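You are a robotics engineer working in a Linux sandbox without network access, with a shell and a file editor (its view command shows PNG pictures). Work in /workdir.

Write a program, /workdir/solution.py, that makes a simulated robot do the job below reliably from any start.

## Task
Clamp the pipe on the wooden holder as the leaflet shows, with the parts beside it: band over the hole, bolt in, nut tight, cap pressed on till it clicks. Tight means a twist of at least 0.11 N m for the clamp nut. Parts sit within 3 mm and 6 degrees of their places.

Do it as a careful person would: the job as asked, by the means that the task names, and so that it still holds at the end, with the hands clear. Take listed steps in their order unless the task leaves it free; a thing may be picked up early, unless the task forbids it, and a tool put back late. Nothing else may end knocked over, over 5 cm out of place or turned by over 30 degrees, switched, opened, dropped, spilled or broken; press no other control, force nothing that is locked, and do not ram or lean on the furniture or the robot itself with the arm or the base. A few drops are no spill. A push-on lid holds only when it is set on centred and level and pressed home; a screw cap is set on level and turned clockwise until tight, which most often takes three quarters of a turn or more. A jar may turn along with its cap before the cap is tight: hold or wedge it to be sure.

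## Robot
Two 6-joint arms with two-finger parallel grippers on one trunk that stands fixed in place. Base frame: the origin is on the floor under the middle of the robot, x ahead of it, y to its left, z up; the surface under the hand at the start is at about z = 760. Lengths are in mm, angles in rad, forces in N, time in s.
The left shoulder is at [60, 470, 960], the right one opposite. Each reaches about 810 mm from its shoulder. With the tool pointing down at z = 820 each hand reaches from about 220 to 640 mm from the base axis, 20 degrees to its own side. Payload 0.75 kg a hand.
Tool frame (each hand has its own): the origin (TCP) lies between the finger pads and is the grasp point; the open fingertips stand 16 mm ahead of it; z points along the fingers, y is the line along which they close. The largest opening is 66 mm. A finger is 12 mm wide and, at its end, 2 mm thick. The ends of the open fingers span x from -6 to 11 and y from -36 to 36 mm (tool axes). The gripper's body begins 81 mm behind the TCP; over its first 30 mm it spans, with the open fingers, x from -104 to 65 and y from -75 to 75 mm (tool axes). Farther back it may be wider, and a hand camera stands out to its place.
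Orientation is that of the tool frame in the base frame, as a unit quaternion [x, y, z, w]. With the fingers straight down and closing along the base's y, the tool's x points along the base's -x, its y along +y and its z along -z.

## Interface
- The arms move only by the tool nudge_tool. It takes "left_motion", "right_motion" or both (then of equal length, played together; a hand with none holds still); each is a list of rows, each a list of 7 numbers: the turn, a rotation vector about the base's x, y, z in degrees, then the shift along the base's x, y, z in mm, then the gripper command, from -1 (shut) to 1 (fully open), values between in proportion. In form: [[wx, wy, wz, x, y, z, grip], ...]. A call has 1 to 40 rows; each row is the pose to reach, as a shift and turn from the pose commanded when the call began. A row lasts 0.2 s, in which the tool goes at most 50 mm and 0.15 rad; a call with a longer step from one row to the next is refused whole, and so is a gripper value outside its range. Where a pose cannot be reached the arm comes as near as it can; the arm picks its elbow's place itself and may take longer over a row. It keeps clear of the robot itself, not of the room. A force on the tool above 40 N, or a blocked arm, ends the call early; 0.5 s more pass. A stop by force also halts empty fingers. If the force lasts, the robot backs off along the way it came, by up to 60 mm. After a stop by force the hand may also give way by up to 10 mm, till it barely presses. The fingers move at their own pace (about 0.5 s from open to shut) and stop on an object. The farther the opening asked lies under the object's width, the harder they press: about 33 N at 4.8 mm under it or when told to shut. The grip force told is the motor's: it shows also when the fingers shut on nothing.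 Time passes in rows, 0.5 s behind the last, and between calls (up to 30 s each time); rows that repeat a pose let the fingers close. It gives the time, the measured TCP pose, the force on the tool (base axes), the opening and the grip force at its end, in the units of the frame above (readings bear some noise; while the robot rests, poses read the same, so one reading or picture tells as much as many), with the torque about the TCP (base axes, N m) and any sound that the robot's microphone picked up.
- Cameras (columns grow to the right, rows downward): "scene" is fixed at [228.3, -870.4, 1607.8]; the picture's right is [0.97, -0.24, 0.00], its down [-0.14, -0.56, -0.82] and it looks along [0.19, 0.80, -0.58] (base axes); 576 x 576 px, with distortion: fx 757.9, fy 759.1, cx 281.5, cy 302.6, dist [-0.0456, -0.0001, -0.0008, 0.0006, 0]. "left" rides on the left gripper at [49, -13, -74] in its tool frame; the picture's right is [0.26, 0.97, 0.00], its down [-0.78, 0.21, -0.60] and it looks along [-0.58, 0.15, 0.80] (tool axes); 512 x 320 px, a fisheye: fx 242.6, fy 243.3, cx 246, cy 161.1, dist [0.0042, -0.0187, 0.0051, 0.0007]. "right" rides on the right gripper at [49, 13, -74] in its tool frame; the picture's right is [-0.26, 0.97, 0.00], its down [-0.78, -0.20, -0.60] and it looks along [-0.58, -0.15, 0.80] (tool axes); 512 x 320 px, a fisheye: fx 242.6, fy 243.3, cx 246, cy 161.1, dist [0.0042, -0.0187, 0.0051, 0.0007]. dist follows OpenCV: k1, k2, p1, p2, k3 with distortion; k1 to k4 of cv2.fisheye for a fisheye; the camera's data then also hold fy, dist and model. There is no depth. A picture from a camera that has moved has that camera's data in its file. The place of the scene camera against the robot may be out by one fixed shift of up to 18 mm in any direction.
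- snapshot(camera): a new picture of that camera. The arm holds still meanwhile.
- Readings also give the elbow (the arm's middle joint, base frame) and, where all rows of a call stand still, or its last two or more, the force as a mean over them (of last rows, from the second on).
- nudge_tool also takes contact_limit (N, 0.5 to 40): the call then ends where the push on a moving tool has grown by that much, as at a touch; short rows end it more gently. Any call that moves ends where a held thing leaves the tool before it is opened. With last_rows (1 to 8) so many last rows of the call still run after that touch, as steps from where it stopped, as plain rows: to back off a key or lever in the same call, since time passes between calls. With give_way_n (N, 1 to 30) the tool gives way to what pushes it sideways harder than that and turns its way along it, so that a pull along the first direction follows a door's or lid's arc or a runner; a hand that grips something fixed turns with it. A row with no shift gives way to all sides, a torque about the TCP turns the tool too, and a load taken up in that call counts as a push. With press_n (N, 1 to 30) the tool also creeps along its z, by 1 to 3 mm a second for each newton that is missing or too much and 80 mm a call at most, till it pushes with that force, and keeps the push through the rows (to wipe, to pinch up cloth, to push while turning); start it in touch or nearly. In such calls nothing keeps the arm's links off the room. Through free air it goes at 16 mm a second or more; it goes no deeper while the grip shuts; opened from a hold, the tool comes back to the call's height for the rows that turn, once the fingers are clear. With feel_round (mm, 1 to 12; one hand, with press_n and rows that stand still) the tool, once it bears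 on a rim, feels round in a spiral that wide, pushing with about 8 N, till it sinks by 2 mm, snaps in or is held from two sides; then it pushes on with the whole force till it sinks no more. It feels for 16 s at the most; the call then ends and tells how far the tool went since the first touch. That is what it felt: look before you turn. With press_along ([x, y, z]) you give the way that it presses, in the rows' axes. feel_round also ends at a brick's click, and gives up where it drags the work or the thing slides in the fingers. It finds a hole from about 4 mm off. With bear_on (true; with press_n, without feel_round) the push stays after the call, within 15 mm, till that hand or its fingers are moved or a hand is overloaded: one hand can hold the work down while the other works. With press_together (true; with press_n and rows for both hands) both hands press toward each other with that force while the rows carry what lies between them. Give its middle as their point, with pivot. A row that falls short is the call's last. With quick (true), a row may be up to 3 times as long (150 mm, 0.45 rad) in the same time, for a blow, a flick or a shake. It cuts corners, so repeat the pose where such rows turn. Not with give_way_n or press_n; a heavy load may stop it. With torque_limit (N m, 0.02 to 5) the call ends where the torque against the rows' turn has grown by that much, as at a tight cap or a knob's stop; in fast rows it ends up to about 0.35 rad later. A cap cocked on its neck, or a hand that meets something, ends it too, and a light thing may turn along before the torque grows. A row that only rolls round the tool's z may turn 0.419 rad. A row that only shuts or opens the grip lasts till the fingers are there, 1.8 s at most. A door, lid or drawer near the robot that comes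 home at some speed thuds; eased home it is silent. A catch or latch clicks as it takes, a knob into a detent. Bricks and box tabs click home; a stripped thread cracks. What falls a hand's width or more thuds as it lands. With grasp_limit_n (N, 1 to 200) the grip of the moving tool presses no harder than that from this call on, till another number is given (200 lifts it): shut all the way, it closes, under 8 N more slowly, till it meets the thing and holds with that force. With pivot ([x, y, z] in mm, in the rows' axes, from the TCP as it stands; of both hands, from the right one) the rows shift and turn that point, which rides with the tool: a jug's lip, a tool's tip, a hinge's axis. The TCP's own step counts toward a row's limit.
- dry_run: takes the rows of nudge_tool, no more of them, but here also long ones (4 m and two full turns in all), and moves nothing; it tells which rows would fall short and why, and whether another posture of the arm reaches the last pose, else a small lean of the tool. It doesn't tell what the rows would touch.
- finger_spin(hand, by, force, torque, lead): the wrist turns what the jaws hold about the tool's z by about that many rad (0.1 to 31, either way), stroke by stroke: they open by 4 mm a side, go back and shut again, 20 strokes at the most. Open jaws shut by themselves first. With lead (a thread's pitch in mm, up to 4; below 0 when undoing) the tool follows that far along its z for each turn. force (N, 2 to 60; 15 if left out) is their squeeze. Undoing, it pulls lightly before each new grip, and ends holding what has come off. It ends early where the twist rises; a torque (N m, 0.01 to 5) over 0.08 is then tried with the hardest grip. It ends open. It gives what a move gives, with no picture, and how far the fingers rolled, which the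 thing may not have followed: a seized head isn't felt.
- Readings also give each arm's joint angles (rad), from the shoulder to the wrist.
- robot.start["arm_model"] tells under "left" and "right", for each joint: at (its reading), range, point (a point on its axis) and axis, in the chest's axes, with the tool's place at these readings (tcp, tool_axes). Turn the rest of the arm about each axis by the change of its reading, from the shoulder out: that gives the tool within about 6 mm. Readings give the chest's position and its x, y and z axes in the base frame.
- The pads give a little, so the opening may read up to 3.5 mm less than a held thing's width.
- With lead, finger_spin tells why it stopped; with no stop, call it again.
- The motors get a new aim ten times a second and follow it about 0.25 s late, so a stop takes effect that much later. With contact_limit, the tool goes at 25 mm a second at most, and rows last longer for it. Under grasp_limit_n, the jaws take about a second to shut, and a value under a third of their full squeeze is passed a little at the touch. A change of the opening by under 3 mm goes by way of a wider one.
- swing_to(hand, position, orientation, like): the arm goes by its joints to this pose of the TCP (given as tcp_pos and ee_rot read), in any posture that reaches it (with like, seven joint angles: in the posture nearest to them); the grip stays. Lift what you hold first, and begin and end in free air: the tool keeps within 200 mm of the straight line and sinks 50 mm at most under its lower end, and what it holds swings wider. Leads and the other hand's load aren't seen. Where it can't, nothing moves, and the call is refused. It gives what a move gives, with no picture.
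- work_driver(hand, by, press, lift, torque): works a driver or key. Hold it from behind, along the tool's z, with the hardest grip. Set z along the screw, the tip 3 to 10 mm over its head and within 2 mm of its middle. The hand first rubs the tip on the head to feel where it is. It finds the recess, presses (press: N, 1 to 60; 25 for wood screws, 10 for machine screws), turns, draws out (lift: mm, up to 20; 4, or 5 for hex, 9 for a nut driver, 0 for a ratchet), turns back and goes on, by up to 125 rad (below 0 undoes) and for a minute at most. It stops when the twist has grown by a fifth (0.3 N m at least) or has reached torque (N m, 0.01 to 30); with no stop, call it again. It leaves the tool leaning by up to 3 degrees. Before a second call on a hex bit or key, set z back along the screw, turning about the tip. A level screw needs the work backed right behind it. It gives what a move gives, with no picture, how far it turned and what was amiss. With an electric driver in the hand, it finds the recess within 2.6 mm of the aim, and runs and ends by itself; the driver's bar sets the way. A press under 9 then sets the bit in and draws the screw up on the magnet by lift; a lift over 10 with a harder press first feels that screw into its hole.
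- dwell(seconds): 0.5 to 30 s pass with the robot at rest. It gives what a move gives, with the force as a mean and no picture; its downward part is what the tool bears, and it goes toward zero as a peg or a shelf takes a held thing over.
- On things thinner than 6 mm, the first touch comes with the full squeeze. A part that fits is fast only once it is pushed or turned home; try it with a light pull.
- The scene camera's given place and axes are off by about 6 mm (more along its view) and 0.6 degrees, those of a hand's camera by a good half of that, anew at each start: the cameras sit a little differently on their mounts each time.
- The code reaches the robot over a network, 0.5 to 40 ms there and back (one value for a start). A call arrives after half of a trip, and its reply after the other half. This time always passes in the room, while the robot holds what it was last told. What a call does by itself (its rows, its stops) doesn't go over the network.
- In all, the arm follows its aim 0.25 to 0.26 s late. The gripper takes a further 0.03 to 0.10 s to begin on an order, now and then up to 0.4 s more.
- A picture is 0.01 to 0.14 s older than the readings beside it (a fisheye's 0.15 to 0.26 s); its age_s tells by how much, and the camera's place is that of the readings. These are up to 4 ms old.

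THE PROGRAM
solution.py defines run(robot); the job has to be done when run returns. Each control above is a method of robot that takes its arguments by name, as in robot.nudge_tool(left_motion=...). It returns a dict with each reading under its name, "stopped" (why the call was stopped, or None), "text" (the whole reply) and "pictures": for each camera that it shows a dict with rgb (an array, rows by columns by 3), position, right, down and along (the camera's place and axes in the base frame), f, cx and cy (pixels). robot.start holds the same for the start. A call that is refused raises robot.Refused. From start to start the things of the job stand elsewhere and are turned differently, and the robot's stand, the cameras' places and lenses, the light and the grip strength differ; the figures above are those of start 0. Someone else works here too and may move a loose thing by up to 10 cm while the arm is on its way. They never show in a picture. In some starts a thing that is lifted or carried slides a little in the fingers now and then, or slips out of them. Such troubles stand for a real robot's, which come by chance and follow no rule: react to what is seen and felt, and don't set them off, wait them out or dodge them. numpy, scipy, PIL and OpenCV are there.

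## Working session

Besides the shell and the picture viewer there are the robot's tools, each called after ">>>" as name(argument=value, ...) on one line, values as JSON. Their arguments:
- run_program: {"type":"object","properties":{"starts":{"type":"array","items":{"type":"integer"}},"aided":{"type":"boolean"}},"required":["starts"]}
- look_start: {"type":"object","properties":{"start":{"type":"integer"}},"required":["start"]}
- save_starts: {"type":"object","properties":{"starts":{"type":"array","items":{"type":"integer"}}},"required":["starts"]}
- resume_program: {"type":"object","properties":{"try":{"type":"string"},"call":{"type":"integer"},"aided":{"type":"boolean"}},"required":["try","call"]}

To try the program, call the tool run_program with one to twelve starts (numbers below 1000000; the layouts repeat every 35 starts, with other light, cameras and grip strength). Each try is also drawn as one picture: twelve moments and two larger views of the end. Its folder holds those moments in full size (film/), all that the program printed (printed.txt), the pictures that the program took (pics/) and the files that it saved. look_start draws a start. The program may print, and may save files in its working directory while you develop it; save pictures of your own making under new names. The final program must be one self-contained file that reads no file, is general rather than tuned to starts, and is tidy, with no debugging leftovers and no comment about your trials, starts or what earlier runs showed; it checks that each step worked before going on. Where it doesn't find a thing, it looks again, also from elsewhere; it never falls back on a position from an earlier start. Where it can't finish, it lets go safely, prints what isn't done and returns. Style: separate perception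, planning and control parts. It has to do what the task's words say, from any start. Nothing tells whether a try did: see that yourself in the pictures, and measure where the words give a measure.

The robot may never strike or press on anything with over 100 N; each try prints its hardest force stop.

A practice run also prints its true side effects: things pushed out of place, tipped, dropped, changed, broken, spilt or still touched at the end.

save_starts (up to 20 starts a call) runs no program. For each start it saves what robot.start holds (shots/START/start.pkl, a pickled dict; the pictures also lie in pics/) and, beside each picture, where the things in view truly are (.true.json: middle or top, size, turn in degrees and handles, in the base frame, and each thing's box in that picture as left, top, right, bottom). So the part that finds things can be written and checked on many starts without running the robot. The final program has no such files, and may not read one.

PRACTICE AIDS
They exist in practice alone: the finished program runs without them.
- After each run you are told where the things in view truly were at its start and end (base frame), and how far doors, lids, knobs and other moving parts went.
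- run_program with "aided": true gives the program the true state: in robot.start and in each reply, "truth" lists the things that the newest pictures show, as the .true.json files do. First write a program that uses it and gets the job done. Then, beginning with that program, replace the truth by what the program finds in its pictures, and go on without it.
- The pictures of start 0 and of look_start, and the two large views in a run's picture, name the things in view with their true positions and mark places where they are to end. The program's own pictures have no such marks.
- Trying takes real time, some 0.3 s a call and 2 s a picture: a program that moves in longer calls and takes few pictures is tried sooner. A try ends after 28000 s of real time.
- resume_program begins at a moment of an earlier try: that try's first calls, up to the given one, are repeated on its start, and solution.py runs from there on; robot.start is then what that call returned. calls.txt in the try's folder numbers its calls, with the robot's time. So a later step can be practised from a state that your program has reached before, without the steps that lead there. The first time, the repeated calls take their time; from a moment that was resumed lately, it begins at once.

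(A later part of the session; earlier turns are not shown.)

```bash
cd /workdir; cat src/k_*.py src/m_handling.py
```

```text
# ======================================================================================
# Control: one arm
# ======================================================================================

SCATTER = np.array([2.7, 2.9, 3.9, 0, 0, 0]) * 1e-3      # how surely a big joint stops where it should
STIFFNESS = np.array([40, 200, 240, 60, 80, 15]) * 1e3   # N mm a radian
BIG = np.array([1, 1, 1, 0, 0, 0])
ROLL = np.eye(6)[5]
OPEN_GAP = 66.0
FINGERTIPS = TIP_Z * Z


class Trouble(Exception):
    """A step did not work."""


def sag(q):
    """How far gravity pulls the joints from their aims."""
    upper, fore = np.sin(q[1] + 0.196), np.sin(q[1] + q[2])
    hand = fore * np.cos(q[4]) + np.cos(q[1] + q[2]) * np.cos(q[3]) * np.sin(q[4])
    return np.array([0, 16.3 * upper + 11.4 * fore + 0.6 * hand, 10.6 * fore + 6.7 * hand, 0, 0, 0]) * 1e-3


def play(q):
    """By how much each aim must lead before friction lets its joint move."""
    return np.array([4.7, 2.06 + 520 * abs(sag(q)[1]), 7.2, 1.5, 0.5, 5]) * 1e-3


class Arm:
    """Moves one arm; poses are true poses of the tool in the base frame.

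    The joints are springs with friction: aim is where the motors were last sent, and target is
    where the joints were meant to get by that.
    """

    def __init__(self, robot, belief, side):
        self.robot, self.belief, self.side = robot, belief, side
        self.reply, self.heard, self.holding, self.partner = robot.start, '', None, None
        self.grip = float(np.clip(2 * self.gap / OPEN_GAP - 1, -1, 1))
        picture = Picture(robot.start['pictures'][side])
        belief.add_arm(side, self._read(), inverse(forward(side, self._read())) @ picture.told)
        self._anchor(DOWN)

    @property
    def q(self):
        return self.belief.joints[self.side]

    @property
    def lead(self):
        """How far the joints' springs are wound."""
        return self.aim + sag(self.q) - self.q

    @property
    def tool(self):
        return self.belief.at(self.side)

    @property
    def gap(self):
        return self.reply[self.side + '_finger_gap']

    @property
    def twist(self):
        """The torque with which the wrist turns clockwise, in N m."""
        return -self.tool[:3, 2] @ self.reply[self.side + '_moment']

    def _read(self):
        """The joint angles, refined by the finer reading of the tool's place."""
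        q = joints_of(self.side, self.reply)
        tool, _, motion = chain(self.side, q)
        rate = motion[:3] - skew(tool[:3, 3]) @ motion[3:]
        miss = self.reply[self.side + '_tcp_pos'] - tool[:3, 3]
        return q + rate.T @ np.linalg.solve(rate @ rate.T + 200 ** 2 * np.eye(3), miss)

    def _anchor(self, rot=None):
        """At the start and after a stop, the motors hold the arm where it stands."""
        told = forward(self.side, self.q - sag(self.q))
        self.aim = solve(self.side, pose(told[:3, 3] - 2 * Z, told[:3, :3] if rot is None else rot))
        self.target = self.q

    def notice(self, reply):
        self.reply = reply
        self.belief.moved(self.side, self._read())

    def _send(self, aims, **options):
        """Plays joint aims as rows; tells whether they all ran."""
        steps = [self.aim]
        for aim in np.maximum(aims, (-9, -9, STRAIGHTEST, -9, -9, -9)):
            way = twist_of(inverse(forward(self.side, steps[-1])) @ forward(self.side, aim))
            n = int(max(np.linalg.norm(way[:3]) / 42, np.linalg.norm(way[3:]) / 0.14)) + 1
            steps += list(np.linspace(steps[-1], aim, n + 1)[1:])
        for first in range(0, len(steps) - 1, 40):
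            start, *tools = (forward(self.side, aim) for aim in steps[first:first + 41])
            rows = [np.r_[rotvec_of(tool[:3, :3] @ start[:3, :3].T) / DEG, tool[:3, 3] - start[:3, 3],
                          self.grip].tolist() for tool in tools]
            try:
                reply = self.robot.nudge_tool(**{self.side + '_motion': rows}, **options)
            except self.robot.Refused as refusal:
                raise Trouble(f'a move was refused: {refusal}') from refusal
            self.aim = steps[first + len(rows)]
            self.notice(reply)
            self.partner.notice(reply)
            self.heard += str(reply.get('heard') or '')
            if reply['stopped']:
                self._anchor()
                break
        if self.holding and (self.gap < 3 or 'left the tool' in (reply['stopped'] or '')):
            name = self.unhand()
            self.belief.drop(name)
            raise Trouble(f'the {name} slipped out of the fingers')
        return not reply['stopped']

    def unhand(self):
        """The held part moves with the hand no longer; tells its name."""
        name, self.holding = self.holding, None
        self.belief.hang(name, 'holder')
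        return name

    def follow(self, path, rest=0, touching=False, **options):
        """Goes through joint readings, leading each joint by the play of its friction."""
        before = last = self.target if touching else self.q
        lead, aims = np.clip(self.aim + sag(last) - last, -play(last), play(last)), []
        for q in path:
            lead = lead + (np.sign(q - last) * play(q) - lead) * np.minimum(1, np.abs(q - last) / 0.002)
            lead = np.where(q == last, 0, lead)
            last = self.target = q
            aims.append(q + lead - sag(q))
        ran = self._send(aims + aims[-1:] * rest, **options)
        if ran and not touching:
            driven = BIG * (np.abs(lead) > 0.85 * play(last)) * (np.abs(self.q - before) > 0.004)
            self._learn(driven * np.clip(last - self.q, -0.006, 0.006))
        return ran

    def _learn(self, short):
        """Joints that fall short in free air hint that the aim is not quite where it is reckoned."""
        wrist, reckoned = (chain(self.side, self.aim - share * short)[1][3] for share in (0.15, 0))
        self.aim = solve(self.side, pose(wrist - reckoned) @ forward(self.side, self.aim))

    def line(self, goals, pace=20.0, touching=False, **options):
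        """Goes straight to a pose, or through several, by pace mm a row."""
        tools = [self.belief.tool_at(self.side, self.target) if touching else self.tool]
        for goal in np.reshape(goals, (-1, 4, 4)):
            start = tools[-1]
            way = twist_of(inverse(start) @ goal)
            n = int(max(np.linalg.norm(way[:3]), 120 * np.linalg.norm(way[3:])) / pace) + 1
            tools += [slerp(start, goal, (k + 1) / n) for k in range(n)]
        path = self.belief.joints_for(self.side, tools[1:])
        path[:, 5] = np.unwrap(np.r_[self.q[5], path[:, 5]])[1:].clip(-3.1, 3.1)
        return self.follow(path, touching=touching, **options)

    def _rate(self, spot):
        """How a point that rides with the tool moves with the joints, and how the tool turns."""
        motion = chain(self.side, self.q + self.belief.values[self.side + ' arm'])[2]
        return np.vstack([motion[:3] - skew(spot) @ motion[3:], motion[3:]])

    def miss(self, goal, point=FINGERTIPS):
        """The shift that a point of the tool still lacks, and the turn."""
        tool = self.tool
        return np.r_[apply(goal, point) - apply(tool, point), rotvec_of(goal[:3, :3] @ tool[:3, :3].T)]

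    def step(self, goal, within=1.0, point=FINGERTIPS, pace=12.0, rest=0):
        """Goes a short way, sparing the big joints where the wrist will do.

        within tells how much a miss matters along x, y and z.
        """
        weights = np.r_[np.ones(3) / within, np.full(3, 30.0)]
        way = self.miss(goal, point)
        miss, rate = weights * way, weights[:, None] * self._rate(apply(self.tool, point))
        options = []
        for used in itertools.product((0, 1), (0, 1), (0, 1), [1], [1], [1]):
            moves = rate * used
            step = np.linalg.solve(moves.T @ moves + 8 ** 2 * np.eye(6), moves.T @ miss) * used
            options.append((np.sum((miss - rate @ step) ** 2) + np.sum((moves * SCATTER) ** 2), step))
        step = min(options, key=lambda option: option[0])[1]
        step += BIG * np.sign(step) * np.clip(np.sign(step) * self.lead - play(self.q), 0, 0.006)
        n = int(max(np.linalg.norm(way[:3]) / pace, np.abs(step).sum() / 0.08)) + 1
        self.target = self.q
        return self.follow(np.linspace(self.q, self.q + step, n + 1)[1:], rest, touching=True)

    def settle(self, goal, within=1.0, point=FINGERTIPS, tries=7):
        """Steps toward a pose till it is reached within so many mm; tells whether it was."""
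        for attempt in range(tries + 1):
            miss = self.miss(goal, point)
            if np.linalg.norm(np.r_[miss[:3] / within, 12 * miss[3:]]) < 1 + 0.12 * attempt:
                return True
            if attempt == tries or not self.step(goal, within, point):
                break
        return False

    def slack(self):
        """The aim at which the joints are unwound, so that the hand stays where it is."""
        self.target = self.q
        return self.q - sag(self.q) + (1 - BIG) * np.clip(self.lead, -0.003, 0.003)

    def roll(self, angle, **options):
        """Turns the last joint alone; tells whether it went all the way."""
        start = self.slack()
        start[5] = self.aim[5]
        self.target = self.target + angle * ROLL
        steps = np.linspace(0, angle, int(abs(angle) / 0.13) + 2)[1:]
        return self._send(start + np.outer(steps, ROLL), **options)

    def push(self, force, spot):
        """Winds the joints so that the hand presses with this force where it bears on something."""
        wound = self._rate(spot)[:3].T @ force / STIFFNESS
        lead = wound + np.clip(wound, -play(self.q), play(self.q))
        self.target = self.q
        return self._send(np.linspace(self.aim, self.q + lead - sag(self.q), 7)[1:])

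    def relax(self):
        self._send([self.slack()] * 2)

    def set_gap(self, gap, rows=2):
        self.grip = float(np.clip(2 * gap / OPEN_GAP - 1, -1, 1))
        if not self._send([self.slack()] * rows):
            self._send([self.slack()] * rows)
        return self.gap

# ======================================================================================
# Control: moving, taking and setting down
# ======================================================================================

SURE = {'band': 0.3, 'bolt': 0.37, 'nut': 0.36, 'cap': 0.34}   # the least support in plain view


class Hands:
    """Both arms with their cameras, and what they do with any part."""

    def __init__(self, robot):
        self.robot, self.belief = robot, Belief()
        self.arms = {side: Arm(robot, self.belief, side) for side in SIDES}
        for side in SIDES:
            self.arms[side].partner = self.arms[other_side(side)]
        self.eyes = Eyes(robot, self.belief, self.arms)
        self.planner = Planner(self.belief, self.arms)
        self.chooser = Chooser(self.belief, self.planner)

    def go(self, side, goal):
        if not self.arms[side].follow(self.planner.route(side, goal), rest=2):
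            raise Trouble(f'the {side} arm was stopped on its way')

    def park(self, side):
        home = pose((290, 340 if side == 'left' else -330, 1040), DOWN)
        if np.linalg.norm(self.arms[side].miss(home)[:3]) > 40:
            self.go(side, home)

    def make_way(self, side, tools):
        """Books these poses for an arm, and parks the other one if it is near them."""
        other = other_side(side)
        self.planner.booked = {side: list(self.belief.joints_for(side, tools)), other: []}
        if self.planner.room(other, self.arms[other].tool, ignore=BULK)[0] < 30:
            self.park(other)

    def view(self, side, point, distance, **way):
        """Brings a camera to where it sees a point; tells whether there is such a place."""
        if self.arms[side].gap < OPEN_GAP - 8:
            self.arms[side].set_gap(OPEN_GAP, 1)
        goal = self.planner.view(side, point, distance, **way)
        if goal is not None:
            self.go(side, goal)
        return goal is not None

    def sight(self, side, name):
        """Takes aim at a part; tells whether it is still there."""
        picture = self.eyes.picture(side)
        if name not in self.belief.mounted:
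            return self.eyes.see(picture, name, 0.8 * SURE[name])
        return self.eyes.see(picture, 'holder') + self.eyes.see(picture, name)

    def pick(self, side, name, grasp):
        """Closes a hand on a part; tells whether the part was still there."""
        arm, belief = self.arms[side], self.belief

        def goal(back=0.0):
            return pose(0.5 * back * Z) @ belief.at(name) @ grasp.at @ pose(-0.5 * back * Z)

        self.make_way(side, [goal(70), goal()])
        arm.set_gap(grasp.opening + 12, 1)
        self.go(side, goal(70))
        for back in (28, 10):
            if not self.sight(side, name):
                self.back_off(side)
                return False
            arm.line(goal(back), 12, rest=1)
        arm.set_gap(grasp.opening, 1)
        self.sight(side, name)
        arm.settle(goal(8), (1.5, 1.5, 4))
        arm.step(goal(1), (1, 1, 2), pace=3, rest=1)
        arm.settle(goal(), (1.4, 1.4, 1.0), tries=5)
        if abs(arm.set_gap(0, 3) + 0.5 - grasp.width) > 3:
            arm.set_gap(grasp.opening)
            self.back_off(side)
            return False
        arm.holding = name
        belief.hang(name, side)
        belief.loosen(name, spread(1.0, 2.0))
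        return True

    def lift(self, side):
        arm = self.arms[side]
        arm.line(pose(35 * Z) @ arm.tool, 9, rest=2)
        self.check_hold(side)

    def check_hold(self, side):
        self.eyes.see_held([self.eyes.picture(side)], self.arms[side].holding)

    def let_go(self, side, opening):
        arm = self.arms[side]
        arm.relax()
        self.belief.loosen(arm.unhand(), spread(0.8, 2.0))
        arm.set_gap(opening)

    def back_off(self, side, way=45.0):
        arm = self.arms[side]
        arm.line(pose(0.5 * way * Z) @ arm.tool @ pose(-0.5 * way * Z), 8, rest=1)

    def held_at(self, side, at):
        """The tool's pose that brings the held part to a pose."""
        return at @ self.belief.at(side, self.arms[side].holding)

    def put_down(self, side, at):
        arm, name = self.arms[side], self.arms[side].holding
        self.make_way(side, [self.held_at(side, at)])
        self.go(side, self.held_at(side, pose(25 * Z) @ at))
        self.check_hold(side)
        arm.line(self.held_at(side, pose(7 * Z) @ at), 6, rest=1)
        arm.settle(self.held_at(side, pose(6 * Z) @ at), 3)
        for _ in range(3):
            above = self.belief.at(name)[2, 3] - at[2, 3]
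            if above < 0.3:
                break
            arm.line(pose(-(above + 2) * Z) @ arm.tool, 2, touching=True, rest=1)
        self.let_go(side, arm.gap + 14)
        self.eyes.on_table(name, pose(np.r_[self.belief.at(name)[:2, 3], at[2, 3]], at[:3, :3]), 2, 3)
        self.back_off(side)

    def lay_aside(self, side):
        """Sets down what a hand holds wherever there is room."""
        name = self.arms[side].holding
        at = self.chooser.free_place(side, name, self.arms[side].gap)
        if at is None:
            raise Trouble(f'there is no place to set the {name} down')
        self.put_down(side, at)
```

```bash
cd /workdir; cat src/m_scout.py src/m_spanner.py
```

```text
# ======================================================================================
# Control: moving the cameras to find things
# ======================================================================================

ON_HOLDER = {'band': 0.28, 'bolt': 0.28, 'nut': 0.28, 'cap': 0.28}   # the least support of a part there


class Scout:
    """Finds the things of the job, and finds them again when they are gone."""

    def __init__(self, hands):
        self.hands, self.belief, self.eyes = hands, hands.belief, hands.eyes
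        self.shunned = {name: [] for name in LOOSE}   # places that proved wrong

    def on_holder(self, *point):
        return apply(self.belief.at('holder'), point)

    def picture_of(self, point, distance, sides=None, slant=0.0, **way):
        """A picture of a point from the nearer arm, the other one being out of the way."""
        hands = self.hands
        for side in sides or sorted(SIDES, key=lambda s: np.linalg.norm(SHOULDERS[s] - point)):
            hands.planner.booked = {s: [] for s in SIDES}
            hands.park(other_side(side))
            if hands.view(side, point, distance, bearing=easy_bearing(side, point) + slant, **way):
                return self.eyes.picture(side)
        return None

    def find_holder(self):
        pictures = [self.eyes.picture(side, self.hands.robot.start['pictures'][side]) for side in SIDES]
        further = (self.picture_of(np.array([x, y, TABLE_Z]), 330, slant=slant, dip=50, over=170)
                   for x, slant in ((500, 0), (540, 25), (460, -25)) for y in (120, -20, 260))
        for picture in filter(None, itertools.chain(pictures, further)):
            self.eyes.find_holder(picture)
            if 'holder' in self.belief.known:
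                self.eyes.find_leaflet(picture)
                if self.confirm_holder():
                    return
        raise Trouble('the holder was not found')

    def confirm_holder(self):
        """Looks at the holder from several sides, which also tells the errors of both arms."""
        belief, seen = self.belief, 0
        for side, slants in (('left', (20, -30)), ('right', (25, -15))):
            for slant, dip in zip(slants, (50, 38)):
                picture = self.picture_of(self.on_holder(-20, -20, 40), 210, [side], slant, dip=dip, over=90)
                seen += bool(picture and self.eyes.see(picture, 'holder', 0.3))
                if picture and 'leaflet' in belief.known:
                    self.eyes.see(picture, 'leaflet', 0.38)
                elif picture:
                    self.eyes.find_leaflet(picture)
        if seen < 2:
            belief.drop('holder')
            belief.drop('leaflet')
        return seen >= 2

    def find_leaflet(self):
        for y, slant in ((60, 0), (0, -15), (120, 15)):
            if 'leaflet' not in self.belief.known:
                picture = self.picture_of(self.on_holder(130, y, 70), 370, None, slant, dip=28, over=150)
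                if picture:
                    self.eyes.find_leaflet(picture)

    def sweep(self, survey, views):
        """Takes pictures until each open place of a survey is in so many of them."""
        points = survey.open_places()
        for _ in range(4 * views):
            lack = np.maximum(views - survey.views_of(points), 0)
            if (lack > 0).mean() < 0.06 and lack.max(initial=0) < views:
                return
            near = np.linalg.norm(points[:, None] - points, axis=2) < 130
            weights = near[(near @ lack ** 2).argmax()] * lack
            target = weights @ points / weights.sum()
            slant = (0, 30, -30)[len(survey.pictures) % 3]
            picture = self.picture_of(target, 215, None, slant, dip=62, over=100)
            if picture:
                self.eyes.see(picture, 'holder', 0.33)
                survey.add(picture)
            else:
                points = points[np.linalg.norm(points - target, axis=1) > 60]

    def pick_out(self, survey, names, least, **how):
        """Takes in the parts that a survey shows well enough; of look-alikes, the surest first."""
        found = {name: survey.find(name, self.shunned[name], **how) for name in names}
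        while found:
            name = max(found, key=lambda name: found[name][0])
            worth, at = found.pop(name)
            if worth < least:
                return
            self.eyes.on_table(name, at, 4, 8)
            for other, (worth, there) in found.items():
                if worth > least and np.linalg.norm(there[:2, 3] - at[:2, 3]) < 35:
                    found[other] = survey.find(other, self.shunned[other], **how)

    def search(self, names, near=None, ways=slice(None)):
        """Finds parts on the table: round a place first, then all over, with ever more views."""
        known = self.belief.known
        known.difference_update(names)
        regions = [(self.on_holder(-30, -95, 0), (190, 290), ((2, 0.52), (3, 0.47), (5, 0.42)))]
        if near is not None:
            regions.insert(0, (near, (140, 140), ((2, 0.52), (3, 0.5))))
        for middle, reach, rounds in regions:
            survey = Survey(self.belief, middle, reach)
            for views, least in rounds:
                self.sweep(survey, views)
                for group in (('band',), ('cap',), ('socket', 'bolt', 'nut')):
                    self.pick_out(survey, [name for name in group if name in names and name not in known],
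                                  least, ways=ways, count=2 * views)
                if known.issuperset(names):
                    return survey
        for name in names:
            self.shunned[name] = []
        return survey

    def look_round(self):
        self.find_holder()
        self.find_leaflet()
        self.hands.chooser.bare = self.search(LOOSE, ways=slice(0, 1)).bare_wood()

    def inspect(self, name):
        """Looks closely at a part from several sides; tells whether it is where it was thought."""
        belief, eyes = self.belief, self.eyes
        for slant in {'bolt': (0, 40, -40), 'nut': (0, 30)}.get(name, (0,)):
            picture = self.picture_of(belief.at(name)[:3, 3] + 6 * Z, 145, None, slant, dip=50, over=45)
            if picture is None:
                continue
            if name == 'nut':
                eyes.find_flats(picture)
            if not eyes.see(picture, name, SURE[name]):
                return False
        return True

    def locate(self, name):
        """Makes sure of a loose part's place, searching for it if need be."""
        belief = self.belief
        for _ in range(5):
            if name in belief.known and self.inspect(name):
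                return
            near = belief.at(name)[:3, 3] if name in belief.slots else None
            if name in belief.known:
                self.shunned[name].append(near[:2])
            self.search([name], near)
            if name not in belief.known:
                break
        raise Trouble(f'the {name} was not found')

    def review(self, names):
        """Looks at the holder from several sides; tells for each part whether it is on it."""
        supports = {name: [] for name in ON_HOLDER if name in names}
        for slant in (0, 35, -35) if names else ():
            picture = self.picture_of(self.on_holder(-25, -25, 55), 160, None, slant, dip=55, over=70)
            if picture and self.eyes.see(picture, 'holder'):
                for name, found in supports.items():
                    found.append(self.eyes.find_mounted([picture], name))
        return {name: np.mean(found) > ON_HOLDER[name] for name, found in supports.items() if found}

# ======================================================================================
# Control: running the nut down with the fingers
# ======================================================================================

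PITCH = 1.59
FLAT = np.pi / 3
NUT_GAP = 24.0   # the fingers clear the nut's corners, and still pass the band's tube
TIGHT = 0.23     # N m as read: the 0.11 asked for, the wrist's own friction, and a margin


class Spanner:
    """Turns the nut stroke by stroke with the last joint alone.

    The fingertips stay just over the lug. Held by the nut, bolt and band still slide freely, so
    every stroke also brings them to their places.
    """

    def __init__(self, work, height=THREAD_START):
        self.work, self.arm, self.belief, self.height = work, work.arm, work.belief, height
        self.lean = 0
        while self.lean < 14 and solve(work.side, self.stance())[2] < 0.6:
            self.lean += 2
        self.stroke = FLAT * (5 if self.lean < 3 else 3 if self.lean < 7 else 2)

    def stance(self, over=0.0, like=DOWN):
        """The tool's pose for turning the nut, rolled like a given orientation."""
        x, y, _ = self.belief.at('bolt', 'holder')[:3, 3]
        z = NUT_SEAT + 6 + 0.4 * max(0, self.height - NUT_SEAT) + self.lean / 10 + over
        spot = apply(self.belief.at('holder'), (x, y, z))
        rot = turn(-unit(np.cross(Z, spot - SHOULDERS[self.arm.side])) * self.lean * DEG) @ DOWN
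        return pose(spot, rot) @ spin(Z, yaw_of(rot.T @ like)) @ pose((2.2 - TIP_Z) * Z)

    def book(self):
        """Keeps the other arm away from all that the hand sweeps."""
        self.work.hands.make_way(self.arm.side, self.stance(5) @ turns(8))

    @property
    def hand(self):
        return self.belief.at(self.arm.side, 'holder') @ pose((TIP_Z - 2.2) * Z, DOWN)

    def off_place(self):
        """The shift that would bring the band over the hole and the bolt to the slot's end."""
        return np.array([BOLT_X - self.hand[0, 3], -self.belief.at('band', 'holder')[1, 3], 0])

    def take_hold(self):
        """Turns the open hand back, by whole flats, and closes it on the nut."""
        arm = self.arm
        arm.settle(self.stance(like=arm.tool[:3, :3]), (2.5, 2.5, 2), tries=3)
        flats = np.round((arm.q[5] + self.stroke / 2) / FLAT - 0.3)
        if flats:
            arm.roll(-FLAT * flats)
        for lower in (0, 1.5):
            arm.settle(self.stance(-lower, arm.tool[:3, :3]), 1.4, tries=5)
            if 11 < arm.set_gap(0, 3) < 17:
                return
            arm.set_gap(NUT_GAP)
        raise Trouble('the fingers did not find the nut')

    def centre(self):
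        shift = self.off_place()
        if shift[0] > -0.3 or abs(shift[1]) > 1:
            shift = self.belief.at('holder')[:3, :3] @ (shift + 1.2 * X)
            self.arm.step(pose(shift) @ self.arm.tool, (1, 1, 2), pace=2, rest=1)

    def wrench(self):
        """Turns on by small steps; tells whether the nut stood the twist."""
        arm, gap, twists = self.arm, self.arm.gap, [0.0]
        while len(twists) < 12 and twists[-1] < TIGHT + 0.05 and arm.gap < gap + 0.7 and arm.q[5] < 3.05:
            arm.roll(1.6 * DEG)
            twists.append(arm.twist)
        return max(twists) > TIGHT

    def release(self):
        eyes = self.work.eyes
        x, yaw = self.hand[0, 3], yaw_of(self.hand)
        self.arm.set_gap(NUT_GAP)
        eyes.bolt_in_slot(min(BOLT_X, x))
        eyes.nut_on_bolt(max(NUT_SEAT, self.height), yaw)
        self.work.look()

    def tighten(self):
        """Runs the nut down till it stands the twist in two grips running, with all in place."""
        arm, firm = self.arm, 0
        for _ in range(int(16 * np.pi / self.stroke) + 6):
            self.take_hold()
            self.centre()
            before = arm.q[5]
            stiff = firm or not arm.roll(min(self.stroke, 2.7 - before), torque_limit=0.1)
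            self.height -= PITCH * (arm.q[5] - before) / (2 * np.pi)
            low = self.height - NUT_SEAT
            firm = firm + 1 if (stiff and low < 3.5 or low < -0.8) and self.wrench() else 0
            self.release()
            x, y, _ = self.off_place()
            if firm > 1 and x < 1.8 and abs(y) < 1.6 + 0.2 * firm:
                return
        raise Trouble('the nut did not get tight')
```

```bash
cd /workdir; cat src/n_job.py; cat tmp/n4.py
```

```text
# ======================================================================================
# The job
# ======================================================================================

AWAY = {'band': -Y, 'bolt': -X, 'nut': Z, 'cap': -Y}   # how each part comes off the holder again
WATCH = {   # what the other hand looks at: the point, the dip, and the bearings of left and right
    'band': ((0, PIPE_END + 10, PIPE_Z), 30, (-45, 30)),
    'bolt': ((-45, -20, 45), 20, (-40, 60)),
    'nut': ((BOLT_X, 0, 62), 20, (-40, 60)),
    'cap': ((0, PIPE_END, PIPE_Z), 30, (-45, 30)),
}
HOOK_Y = -38.5   # the band's slot is beside the block here, and its far prong still rests on it


class Fitting:
    """A part in one hand on its way to its place, while the other hand's camera watches.

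    Places are poses of the part in the holder's frame.
    """

    def __init__(self, hands, side, name, turn_of_part):
        self.hands, self.belief, self.eyes = hands, hands.belief, hands.eyes
        self.side, self.arm, self.name, self.turn = side, hands.arms[side], name, turn_of_part
        self.watched = False

    @property
    def at(self):
        return self.belief.at(self.name, 'holder') @ inverse(self.turn)

    @property
    def nose(self):
        """The point of the part that goes in first, in the tool frame."""
        return (self.belief.at(self.name, self.side) @ MOUTHS.get(self.name, np.eye(4)))[:3, 3]

    def tool(self, place):
        return self.hands.held_at(self.side, self.belief.at('holder') @ place @ self.turn)

    def approach(self, place):
        self.hands.make_way(self.side, [self.tool(p) for p in (place, *WORK[self.name])])
        self.hands.go(self.side, self.tool(place))
        self.look()

    def watch(self):
        point, dip, bearings = WATCH[self.name]
        side = other_side(self.side)
        self.watched = self.hands.view(side, apply(self.belief.at('holder'), point), 175,
                                       bearing=bearings[SIDES.index(side)], dip=dip, stiffness=2)

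    def move(self, places, pace, **how):
        tools = [self.tool(place) for place in np.reshape(places, (-1, 4, 4))]
        if not self.arm.line(tools, pace, **{'rest': 1, **how}):
            raise Trouble(f'the {self.name} ran into something')

    def step(self, place, within=1.0, pace=1.5):
        if not self.arm.step(self.tool(place), within, self.nose, pace, rest=1):
            raise Trouble(f'the {self.name} ran into something')

    def settle(self, place, within):
        self.arm.settle(self.tool(place), within, self.nose)

    def look(self):
        """Takes pictures, and follows the holder, the band on it and the held part in them."""
        eyes, held = self.eyes, self.arm.holding
        pictures = [eyes.picture(side) for side in [self.side] + [other_side(self.side)] * self.watched]
        for picture in pictures:
            eyes.see(picture, 'holder')
        if 'band' in self.belief.mounted and held != 'band':
            eyes.find_band_on_pipe(pictures)
        if held:
            eyes.see_held(pictures, held)
        return pictures

    def back_out(self):
        away = AWAY[self.name]
        way = away @ (WORK[self.name][0][:3, 3] - self.at[:3, 3])
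        if way > -5:
            self.arm.relax()
            self.move(pose((way + 5) * away) @ self.at, 4)

    def leave(self, opening, way=45.0):
        """Lets go of the part, which now is on the holder, and looks at it from a little way off."""
        self.hands.let_go(self.side, opening)
        self.belief.mounted.add(self.name)
        self.hands.back_off(self.side, way)
        return self.look()


class Job:
    """The four steps of the leaflet, each of which checks its work and can be tried again."""

    def __init__(self, robot):
        self.hands = Hands(robot)
        self.belief, self.eyes, self.scout = self.hands.belief, self.hands.eyes, Scout(self.hands)
        self.steps = {'band': self.fit_band, 'bolt': self.fit_bolt, 'nut': self.fit_nut, 'cap': self.fit_cap}
        self.done, self.work, self.clicked = set(), None, False

    def place_of(self, name):
        return self.belief.at(name, 'holder')

    @property
    def band_y(self):
        return self.place_of('band')[1, 3]

    @property
    def band_roll(self):
        return roll_of(self.place_of('band'))

    def fetch(self, name):
        """Gets a part into a hand that can bring it to its place."""
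        hands, chooser, mounted = self.hands, self.hands.chooser, name in self.belief.mounted
        for _ in range(2 if mounted else 8):
            if not mounted:
                self.scout.locate(name)
            plan = chooser.plan(name, direct=mounted)
            if plan is None:
                raise Trouble(f'no arm can bring the {name} to its place')
            side, grasp, alike, stop = plan
            self.belief.reframe(name, alike)
            if not hands.pick(side, name, grasp):
                continue
            if not mounted:
                hands.lift(side)
            if stop is not None:
                hands.put_down(side, stop)
                continue
            turn_of_part = chooser.turn_as_mounted(name) if mounted else chooser.turn_at_work(side, name, grasp)
            if turn_of_part is not None:
                self.work = Fitting(hands, side, name, turn_of_part)
                return self.work
            hands.lay_aside(side)
        raise Trouble(f'the {name} did not get into the right hand')

    def slip_on(self, work):
        """Hooks a part's upper lip over the pipe's end, levels the part and pushes it on."""
        def place(*how):
            return on_pipe(work.name, *how)

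        work.approach(place(-18, 5, NOSE))
        work.watch()
        for _ in range(4):
            work.look()
            work.move(place(-9, 5, NOSE), 4)
            work.look()
            work.settle(place(-7, 5, NOSE), (1, 2.5, 1.5))
            work.move([place(2.5, 5, NOSE), place(4.5, -3, NOSE), place(9, -2, 4), place(16, -0.5)],
                      2, touching=True)
            work.look()
            if depth_on_pipe(work.name, work.at) > 9:
                return
            work.move(place(-12, 5, NOSE), 4, touching=True)
        raise Trouble(f'the {work.name} did not go onto the pipe')

    # ---- the band ----

    def fit_band(self):
        work = self.fetch('band')
        if 'band' in self.belief.mounted:
            work.watch()
        else:
            self.slip_on(work)
            self.belief.mounted.add('band')
        work.move(pose((0, max(self.band_y, -55), PIPE_Z - 0.5)) @ spin(Y, 2 * DEG), 5, touching=True)
        y = 0.0
        for _ in range(5):
            work.look()
            if abs(self.band_y) < 1.3:
                break
            y -= 0.8 * self.band_y * (self.band_y > -20)
            work.move(pose((0, y, PIPE_Z - 0.5)), 5, touching=True, rest=2)
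        work.leave(45)
        if abs(self.band_y) > 2.7 or self.band_roll < DROOP - 6:
            raise Trouble('the band is not over the hole')

    # ---- the bolt ----
    # The loose band's lower lug lies on the block, so that the bolt's head cannot get under it
    # there. The band is therefore pushed to the block's edge, hooked from below, and brought back.

    def fit_bolt(self):
        work = self.fetch('bolt')
        if 'bolt' in self.belief.mounted:
            work.watch()
            work.move(pose(3 * Z) @ work.at, 1.5)
            work.look()
        else:
            work.approach(pose((-43, self.band_y + 28, 82)))
            work.watch()
            self.shove_band(work)
            self.hook_band(work)
        self.carry_band(work)
        self.seat_bolt(work)

    def watch_band(self, work):
        work.look()
        if self.band_roll < DROOP - 10:
            raise Trouble('the band has fallen off the block')

    def shove_band(self, work):
        work.move([pose((-41, self.band_y + 28, z)) for z in (70, 45)], 6)
        work.look()
        work.settle(pose((-41, self.band_y + 28, 43)), (2, 4, 1.5))
        if self.band_y > -25:
            work.move(pose((-41, -13, 43)), 4, rest=2)
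            self.watch_band(work)
        for _ in range(6):
            if self.band_y < HOOK_Y + 1.7:
                return
            y = min(work.at[1, 3], self.band_y + 20.4) + HOOK_Y + 0.3 - self.band_y
            work.step(pose((-41, y, 43)), (2, 1, 2))
            self.watch_band(work)
        raise Trouble('the band did not slide')

    def hook_band(self, work):
        """Brings the bolt's head up under the lower lug, and its neck into the slot."""
        def place(x, z=None):
            grip = apply(self.belief.at(work.side, 'bolt'), BOLT_PAD)[2]
            return pose((x, np.clip(self.band_y, HOOK_Y - 3, HOOK_Y), z or 42 - grip / 2))

        y = self.band_y
        work.move([pose(p) for p in ((-43, y + 27, 43), (-66, y + 27, 44))], 6)
        for _ in range(3):
            work.move([pose((-66, HOOK_Y - 2, 44)), pose(-2 * Y) @ place(-65), pose(-Y) @ place(-61)], 5)
            self.watch_band(work)
            work.settle(place(-60), (2, 1, 1))
            work.step(place(-50))
            self.watch_band(work)
            work.step(pose((-49, self.band_y, 40.5)), (1, 1, 2))
            self.watch_band(work)
            if self.band_roll > DROOP + 3 and self.wriggle(work, -41.5, 40.5, 2.5):
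                return
            work.move([pose((x, HOOK_Y + 1.5, 42)) for x in (work.at[0, 3], -66)], 3)
            self.watch_band(work)
        raise Trouble('the bolt did not get under the lug')

    def wriggle(self, work, x, z, short):
        """Pushes the bolt along the slot, turning it to and fro where its neck sticks."""
        for reach in (0, 7, 14, 24, 45):
            y = self.band_y
            if reach:
                push = min(x, work.at[0, 3] + 3)
                work.move([pose((push, y, z)) @ spin(Z, k * reach * DEG) for k in (0, 1, -1, 0)], 5)
            work.step(pose((x, y, z)))
            self.watch_band(work)
            if work.at[0, 3] > x - short:
                return True
        return False

    def carry_band(self, work):
        for _ in range(5):
            x, y = min(work.at[0, 3], BOLT_X - 3), work.at[1, 3] - self.band_y
            if abs(self.band_y) > 10:
                work.move([pose((x, work.at[1, 3], 41.5)), pose((x, y - 1, 41.5))], 3)
            else:
                work.settle(pose((x, y, BOLT_Z + 1.3)), (2, 1, 0.9))
            self.watch_band(work)
            if abs(self.band_y) < 1.3 and abs(work.at[2, 3] - BOLT_Z - 1.3) < 1.2:
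                return
        if abs(self.band_y) > 2.7:
            raise Trouble('the band did not come along with the bolt')

    def seat_bolt(self, work):
        if not self.wriggle(work, BOLT_X + 1.5, BOLT_Z + 1.3, 3.5):
            raise Trouble('the bolt did not go to the end of the slot')
        work.step(pose((BOLT_X + 1, work.at[1, 3] - self.band_y, BOLT_Z - 0.5)), (1, 1, 1.5), 1)
        from_above = work.leave(24, 32)[:1]
        if self.eyes.find_bolt_in_slot(from_above) < ON_HOLDER['bolt'] - 0.04 or self.band_roll < DROOP / 2:
            raise Trouble('the bolt is not in the slot')
        if self.place_of('bolt')[0, 3] < BOLT_X - 6 or abs(self.band_y) > 5:
            raise Trouble('the bolt is not home')

    # ---- the nut ----

    def fit_nut(self):
        spanner = self.reach_for_nut() if 'nut' in self.belief.mounted else self.start_nut(self.fetch('nut'))
        spanner.tighten()
        self.hands.back_off(spanner.arm.side, 32)
        self.eyes.find_nut_on_bolt(spanner.work.look()[:1], [NUT_SEAT])
        if abs(self.band_y) > 2.7 or self.place_of('nut')[0, 3] < BOLT_X - 2.7:
            raise Trouble('the tight nut is not in its place')

    def reach_for_nut(self):
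        """Brings an open hand over the nut, which is on the bolt already."""
        height = min(self.place_of('nut')[2, 3], NUT_SEAT + 3)
        spanner = min((Spanner(Fitting(self.hands, side, 'nut', np.eye(4)), height) for side in SIDES),
                      key=lambda spanner: spanner.lean)
        self.work = work = spanner.work
        spanner.book()
        work.arm.set_gap(NUT_GAP, 1)
        self.hands.go(work.side, spanner.stance(30))
        work.watch()
        self.eyes.find_nut_on_bolt(work.look()[:1])
        flats = turn(Z * wrap(yaw_of(self.belief.at('nut')), FLAT)) @ DOWN
        work.arm.line(spanner.stance(16, flats), 4)
        work.arm.settle(spanner.stance(15, flats), (1.2, 1.2, 3))
        work.arm.step(spanner.stance(1, flats), (1, 1, 2), pace=3)
        return spanner

    def start_nut(self, work):
        """Sets the nut on the bolt and turns it; if it has caught, it lifts the band's lugs."""
        def place(height, beside=0.0):
            x, y, _ = self.place_of('bolt')[:3, 3]
            return pose((x + beside, y, BOLT_Z + BOLT_H + height))

        spanner = Spanner(work)
        work.approach(place(25))
        spanner.book()
        work.watch()
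        for beside in (0, 0, -2.5, 2, -5):
            work.move(place(11, beside), 4)
            work.look()
            work.settle(place(6, beside), (1.5, 1.5, 1.5))
            work.look()
            work.settle(place(5, beside), (0.8, 0.8, 2.5))
            work.step(place(-4, beside), (0.7, 0.7, 3))
            work.arm.roll(FLAT)
            work.turn = spin(Z, yaw_of(self.place_of('nut')))
            work.step(pose(7 * Z) @ work.at, (1, 1, 2))
            work.look()
            if self.band_roll > 5:
                break
            work.move([place(14), place(14) @ spin(Z, FLAT)], 6)
            work.turn = spin(Z, yaw_of(self.place_of('nut')))
        else:
            raise Trouble('the nut did not catch the thread')
        work.step(pose((BOLT_X, work.at[1, 3] - self.band_y, THREAD_START - 0.5)))
        work.arm.unhand()
        self.belief.mounted.add('nut')
        spanner.release()
        return spanner

    # ---- the cap ----

    def fit_cap(self):
        work = self.fetch('cap')
        work.arm.heard = ''
        if 'cap' in self.belief.mounted:
            work.watch()
        else:
            self.slip_on(work)
        work.move(on_pipe('cap', CAP_DEPTH + 2, -0.3), 2, touching=True, rest=2)
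        self.press_cap(work)
        if not self.eyes.find_cap_on_pipe(work.leave(50, 60)) or not self.cap_is_home():
            raise Trouble('the cap is not home')

    def press_cap(self, work):
        along = self.belief.at('holder')[:3, 1]
        for push in range(6, 39, 4):
            if 'snap' in work.arm.heard or 'click' in work.arm.heard:
                self.clicked = True
                return
            if push > 34 or not work.arm.push(push * along, self.belief.at('cap')[:3, 3]):
                break
        raise Trouble('the cap did not click')

    def cap_is_home(self):
        return self.clicked and depth_on_pipe('cap', self.place_of('cap')) > CAP_DEPTH - 3

    # ---- the whole ----

    def free_hands(self):
        """Sets down or lets go of what the hands hold, and brings them out of the way."""
        hands, work = self.hands, self.work
        for side, arm in hands.arms.items():
            if arm.holding and arm.holding not in self.belief.mounted:
                if work and work.name == arm.holding:
                    work.back_out()
                hands.lay_aside(side)
            elif arm.holding:
                hands.let_go(side, arm.gap + 14)
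            elif arm.gap < NUT_GAP - 2:
                arm.set_gap(NUT_GAP)
            if hands.planner.room(side, arm.tool)[0] < 12:
                hands.back_off(side)
        hands.planner.booked = {side: [] for side in SIDES}
        for side in SIDES:
            hands.park(side)

    def take_stock(self, name):
        """After a step went wrong: sees what is on the holder, and which steps still stand."""
        belief, doubtful = self.belief, {}
        if name in belief.mounted or name in belief.slots and name not in belief.known \
                and min(np.linalg.norm((self.place_of(name) - at)[:3, 3]) for at in WORK[name]) < 40:
            doubtful[name] = self.place_of(name)
        if self.work and name == 'nut' and name not in belief.mounted:
            doubtful['bolt'] = self.place_of('bolt')
        self.work = None
        for part, there in self.scout.review(belief.mounted.union(doubtful)).items():
            if there:
                belief.mounted.add(part)
            elif part in doubtful:
                belief.put(part, 'holder', doubtful[part], spread(30, 30))
                belief.drop(part)
        self.done &= belief.mounted
        if 'band' in self.done and self.band_roll < DROOP - 10:
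            self.done.discard('band')
        if 'cap' in belief.mounted and self.cap_is_home():
            self.done.add('cap')

    def missing(self):
        return [name for name in self.steps if name not in self.done]

    def run(self):
        failed = None
        for _ in range(12):
            name = failed
            try:
                if failed:
                    self.free_hands()
                if self.hands.chooser.bare is None:
                    self.scout.look_round()
                elif failed:
                    self.take_stock(failed)
                for name in self.missing():
                    self.steps[name]()
                    self.done.add(name)
                    self.work = None
                break
            except Trouble as trouble:
                print(f'Setback: {trouble}.')
                failed = name or 'band'
        self.finish()

    def finish(self):
        for _ in range(3):
            try:
                self.free_hands()
                break
            except Trouble as trouble:
                print(f'Setback: {trouble}.')
        print('Not done: ' + ', '.join(self.missing()) + '.' if self.missing() else 'The pipe is clamped.')


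def run(robot):
    Job(robot).run()
import sys;sys.path.insert(0,'tmp')
from n3 import *
import n3
def scores(p,at,half=4.3,px=0.8,r0=4.7,pen=1.0,gw=1.0,power=1,k=1e3,z=5,dw=0,norm=True):
    eye=inverse(at)[:3,3];step=px*np.linalg.norm(eye)/p.focal[0]
    a=(A[:,None]+np.arange(4)*np.pi/2).ravel();n=np.c_[np.cos(a),np.sin(a),0*a];t=np.cross(Z,n)
    off=np.linspace(-0.8,0.8,9);al=np.linspace(-half,half,15)
    P=z*Z+n[:,None,None]*(r0+off)[:,None,None]+t[:,None,None]*al[:,None]
    o,i=(p.project(apply(at,P+s*n[:,None,None])) for s in(step,-step))
    c=(p.sample(p.features,o)-p.sample(p.features,i))*(1,gw,1)*(p.shows(o)&p.shows(i))[...,None]
    s=np.linalg.norm((c/(np.linalg.norm(c,axis=-1,keepdims=True)/k+1)).mean(2),axis=-1)
    s=(s*(1-pen*0.3*off**2)).max(1)
    f=n@unit(eye*(1,1,0));w=np.maximum(f,0)**power
    return (s*w).reshape(-1,4).sum(1)/w.reshape(-1,4).sum(1)*(100/np.linalg.norm(eye))**dw
n3.scores=scores
for k in [{},dict(power=2),dict(power=4),dict(half=3.6),dict(half=4.7),dict(px=.5),dict(px=1.2),dict(r0=4.5),dict(r0=4.9),dict(gw=2),dict(gw=.5),dict(k=.15),dict(dw=1),dict(dw=2),dict(pen=3),dict(pen=0)]:
    o=trial(**k)
print(trial(power=2).T)
```

```bash
cd /workdir; for s in 18 27; do echo == $s; grep -E "Setback|END|Not done|clamped|CAPPED|MOVED|Trace|^FIT_|^SEARCH|^TAKE|review|^SEAT|^WRIG" runs/020_start$s/log.txt | cut -c1-140; done; grep -h -E " push " runs/020_start*/log.txt | cut -c1-140
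```

```text
== 18
SEARCH  #10 t48
FIT_BAND  #78 t284
FIT_BOLT  #119 t396
  MOVED bolt [349.0, -6.0, 775.0] -> [347.0, 75.0, 775.0] 120.0 0 at #122
SEARCH  #123 t416
WRIGGLE  #192 t652
SEAT_BOLT  #204 t691
WRIGGLE  #204 t691
Setback: the bolt slipped out of the fingers.
TAKE_STOCK bolt #225 t808
  #232 review {'band': np.True_, 'bolt': np.False_}
FIT_BOLT  #232 t832
SEARCH  #232 t832
SEARCH  #315 t1163
SEARCH  #401 t1411
SEARCH  #497 t1671
Setback: the bolt was not found.
TAKE_STOCK bolt #584 t2008
  #590 review {'band': np.True_}
FIT_BOLT  #590 t2022
SEARCH  #590 t2022
CAPPED
END calls 650 wall 2205 cpu 188 mem 253 {'nudge_tool': (388, 1654), 'snapshot': (262, 360)}
== 27
SEARCH  #10 t40
FIT_BAND  #54 t201
FIT_BOLT  #122 t370
WRIGGLE  #168 t521
SEAT_BOLT  #178 t557
WRIGGLE  #178 t557
Setback: the bolt is not home.
TAKE_STOCK bolt #189 t611
  #196 review {'band': np.True_, 'bolt': np.False_}
FIT_BOLT  #196 t631
SEARCH  #196 t631
SEARCH  #212 t691
SEARCH  #309 t1109
SEARCH  #401 t1392
SEARCH  #493 t1660
Setback: the bolt was not found.
TAKE_STOCK bolt #584 t2018
  #590 review {'band': np.True_}
FIT_BOLT  #590 t2030
SEARCH  #593 t2040
CAPPED
END calls 650 wall 2224 cpu 176 mem 257 {'nudge_tool': (392, 1702), 'snapshot': (258, 347)}
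  #372 push (-0 6 -0) F(3 -11 -1) tip(0.2 -70.7 48.8) lead(72 -5 -4 14 5 -2)
  #389 push (0 6 -0) F(-6 -14 -0) tip(0.0 -71.3 47.2) lead(70 -5 -2 20 2 -0)
  #390 push (0 10 -0) F(8 -12 -4) tip(0.0 -69.4 47.1) lead(113 -11 -8 13 8 -0)
  #328 push (-0 6 0) F(-0 -10 0) tip(-1.2 -71.9 47.6) lead(65 -3 -3 18 -2 14)
  #329 push (-0 10 0) F(7 -16 -1) tip(-1.6 -70.9 47.9) lead(105 -4 -11 20 1 5)
  #532 push (0 6 -0) F(0 -11 0) tip(-1.3 -72.7 47.3) lead(65 -6 -1 17 -6 3)
  #533 push (0 10 -0) F(0 -18 0) tip(-1.5 -72.0 47.5) lead(105 -6 -8 26 -3 2)
  #534 push (0 14 -0) F(2 1 -0) tip(-1.1 -69.6 47.6) lead(0 4 -1 1 -1 -3)
  #584 push (0 6 -0) F(0 -10 -1) tip(-1.5 -70.7 45.6) lead(63 -5 -3 15 2 -10)
  #585 push (0 10 -0) F(-0 -19 -1) tip(-1.4 -69.5 45.5) lead(104 -6 -10 20 7 -4)
```

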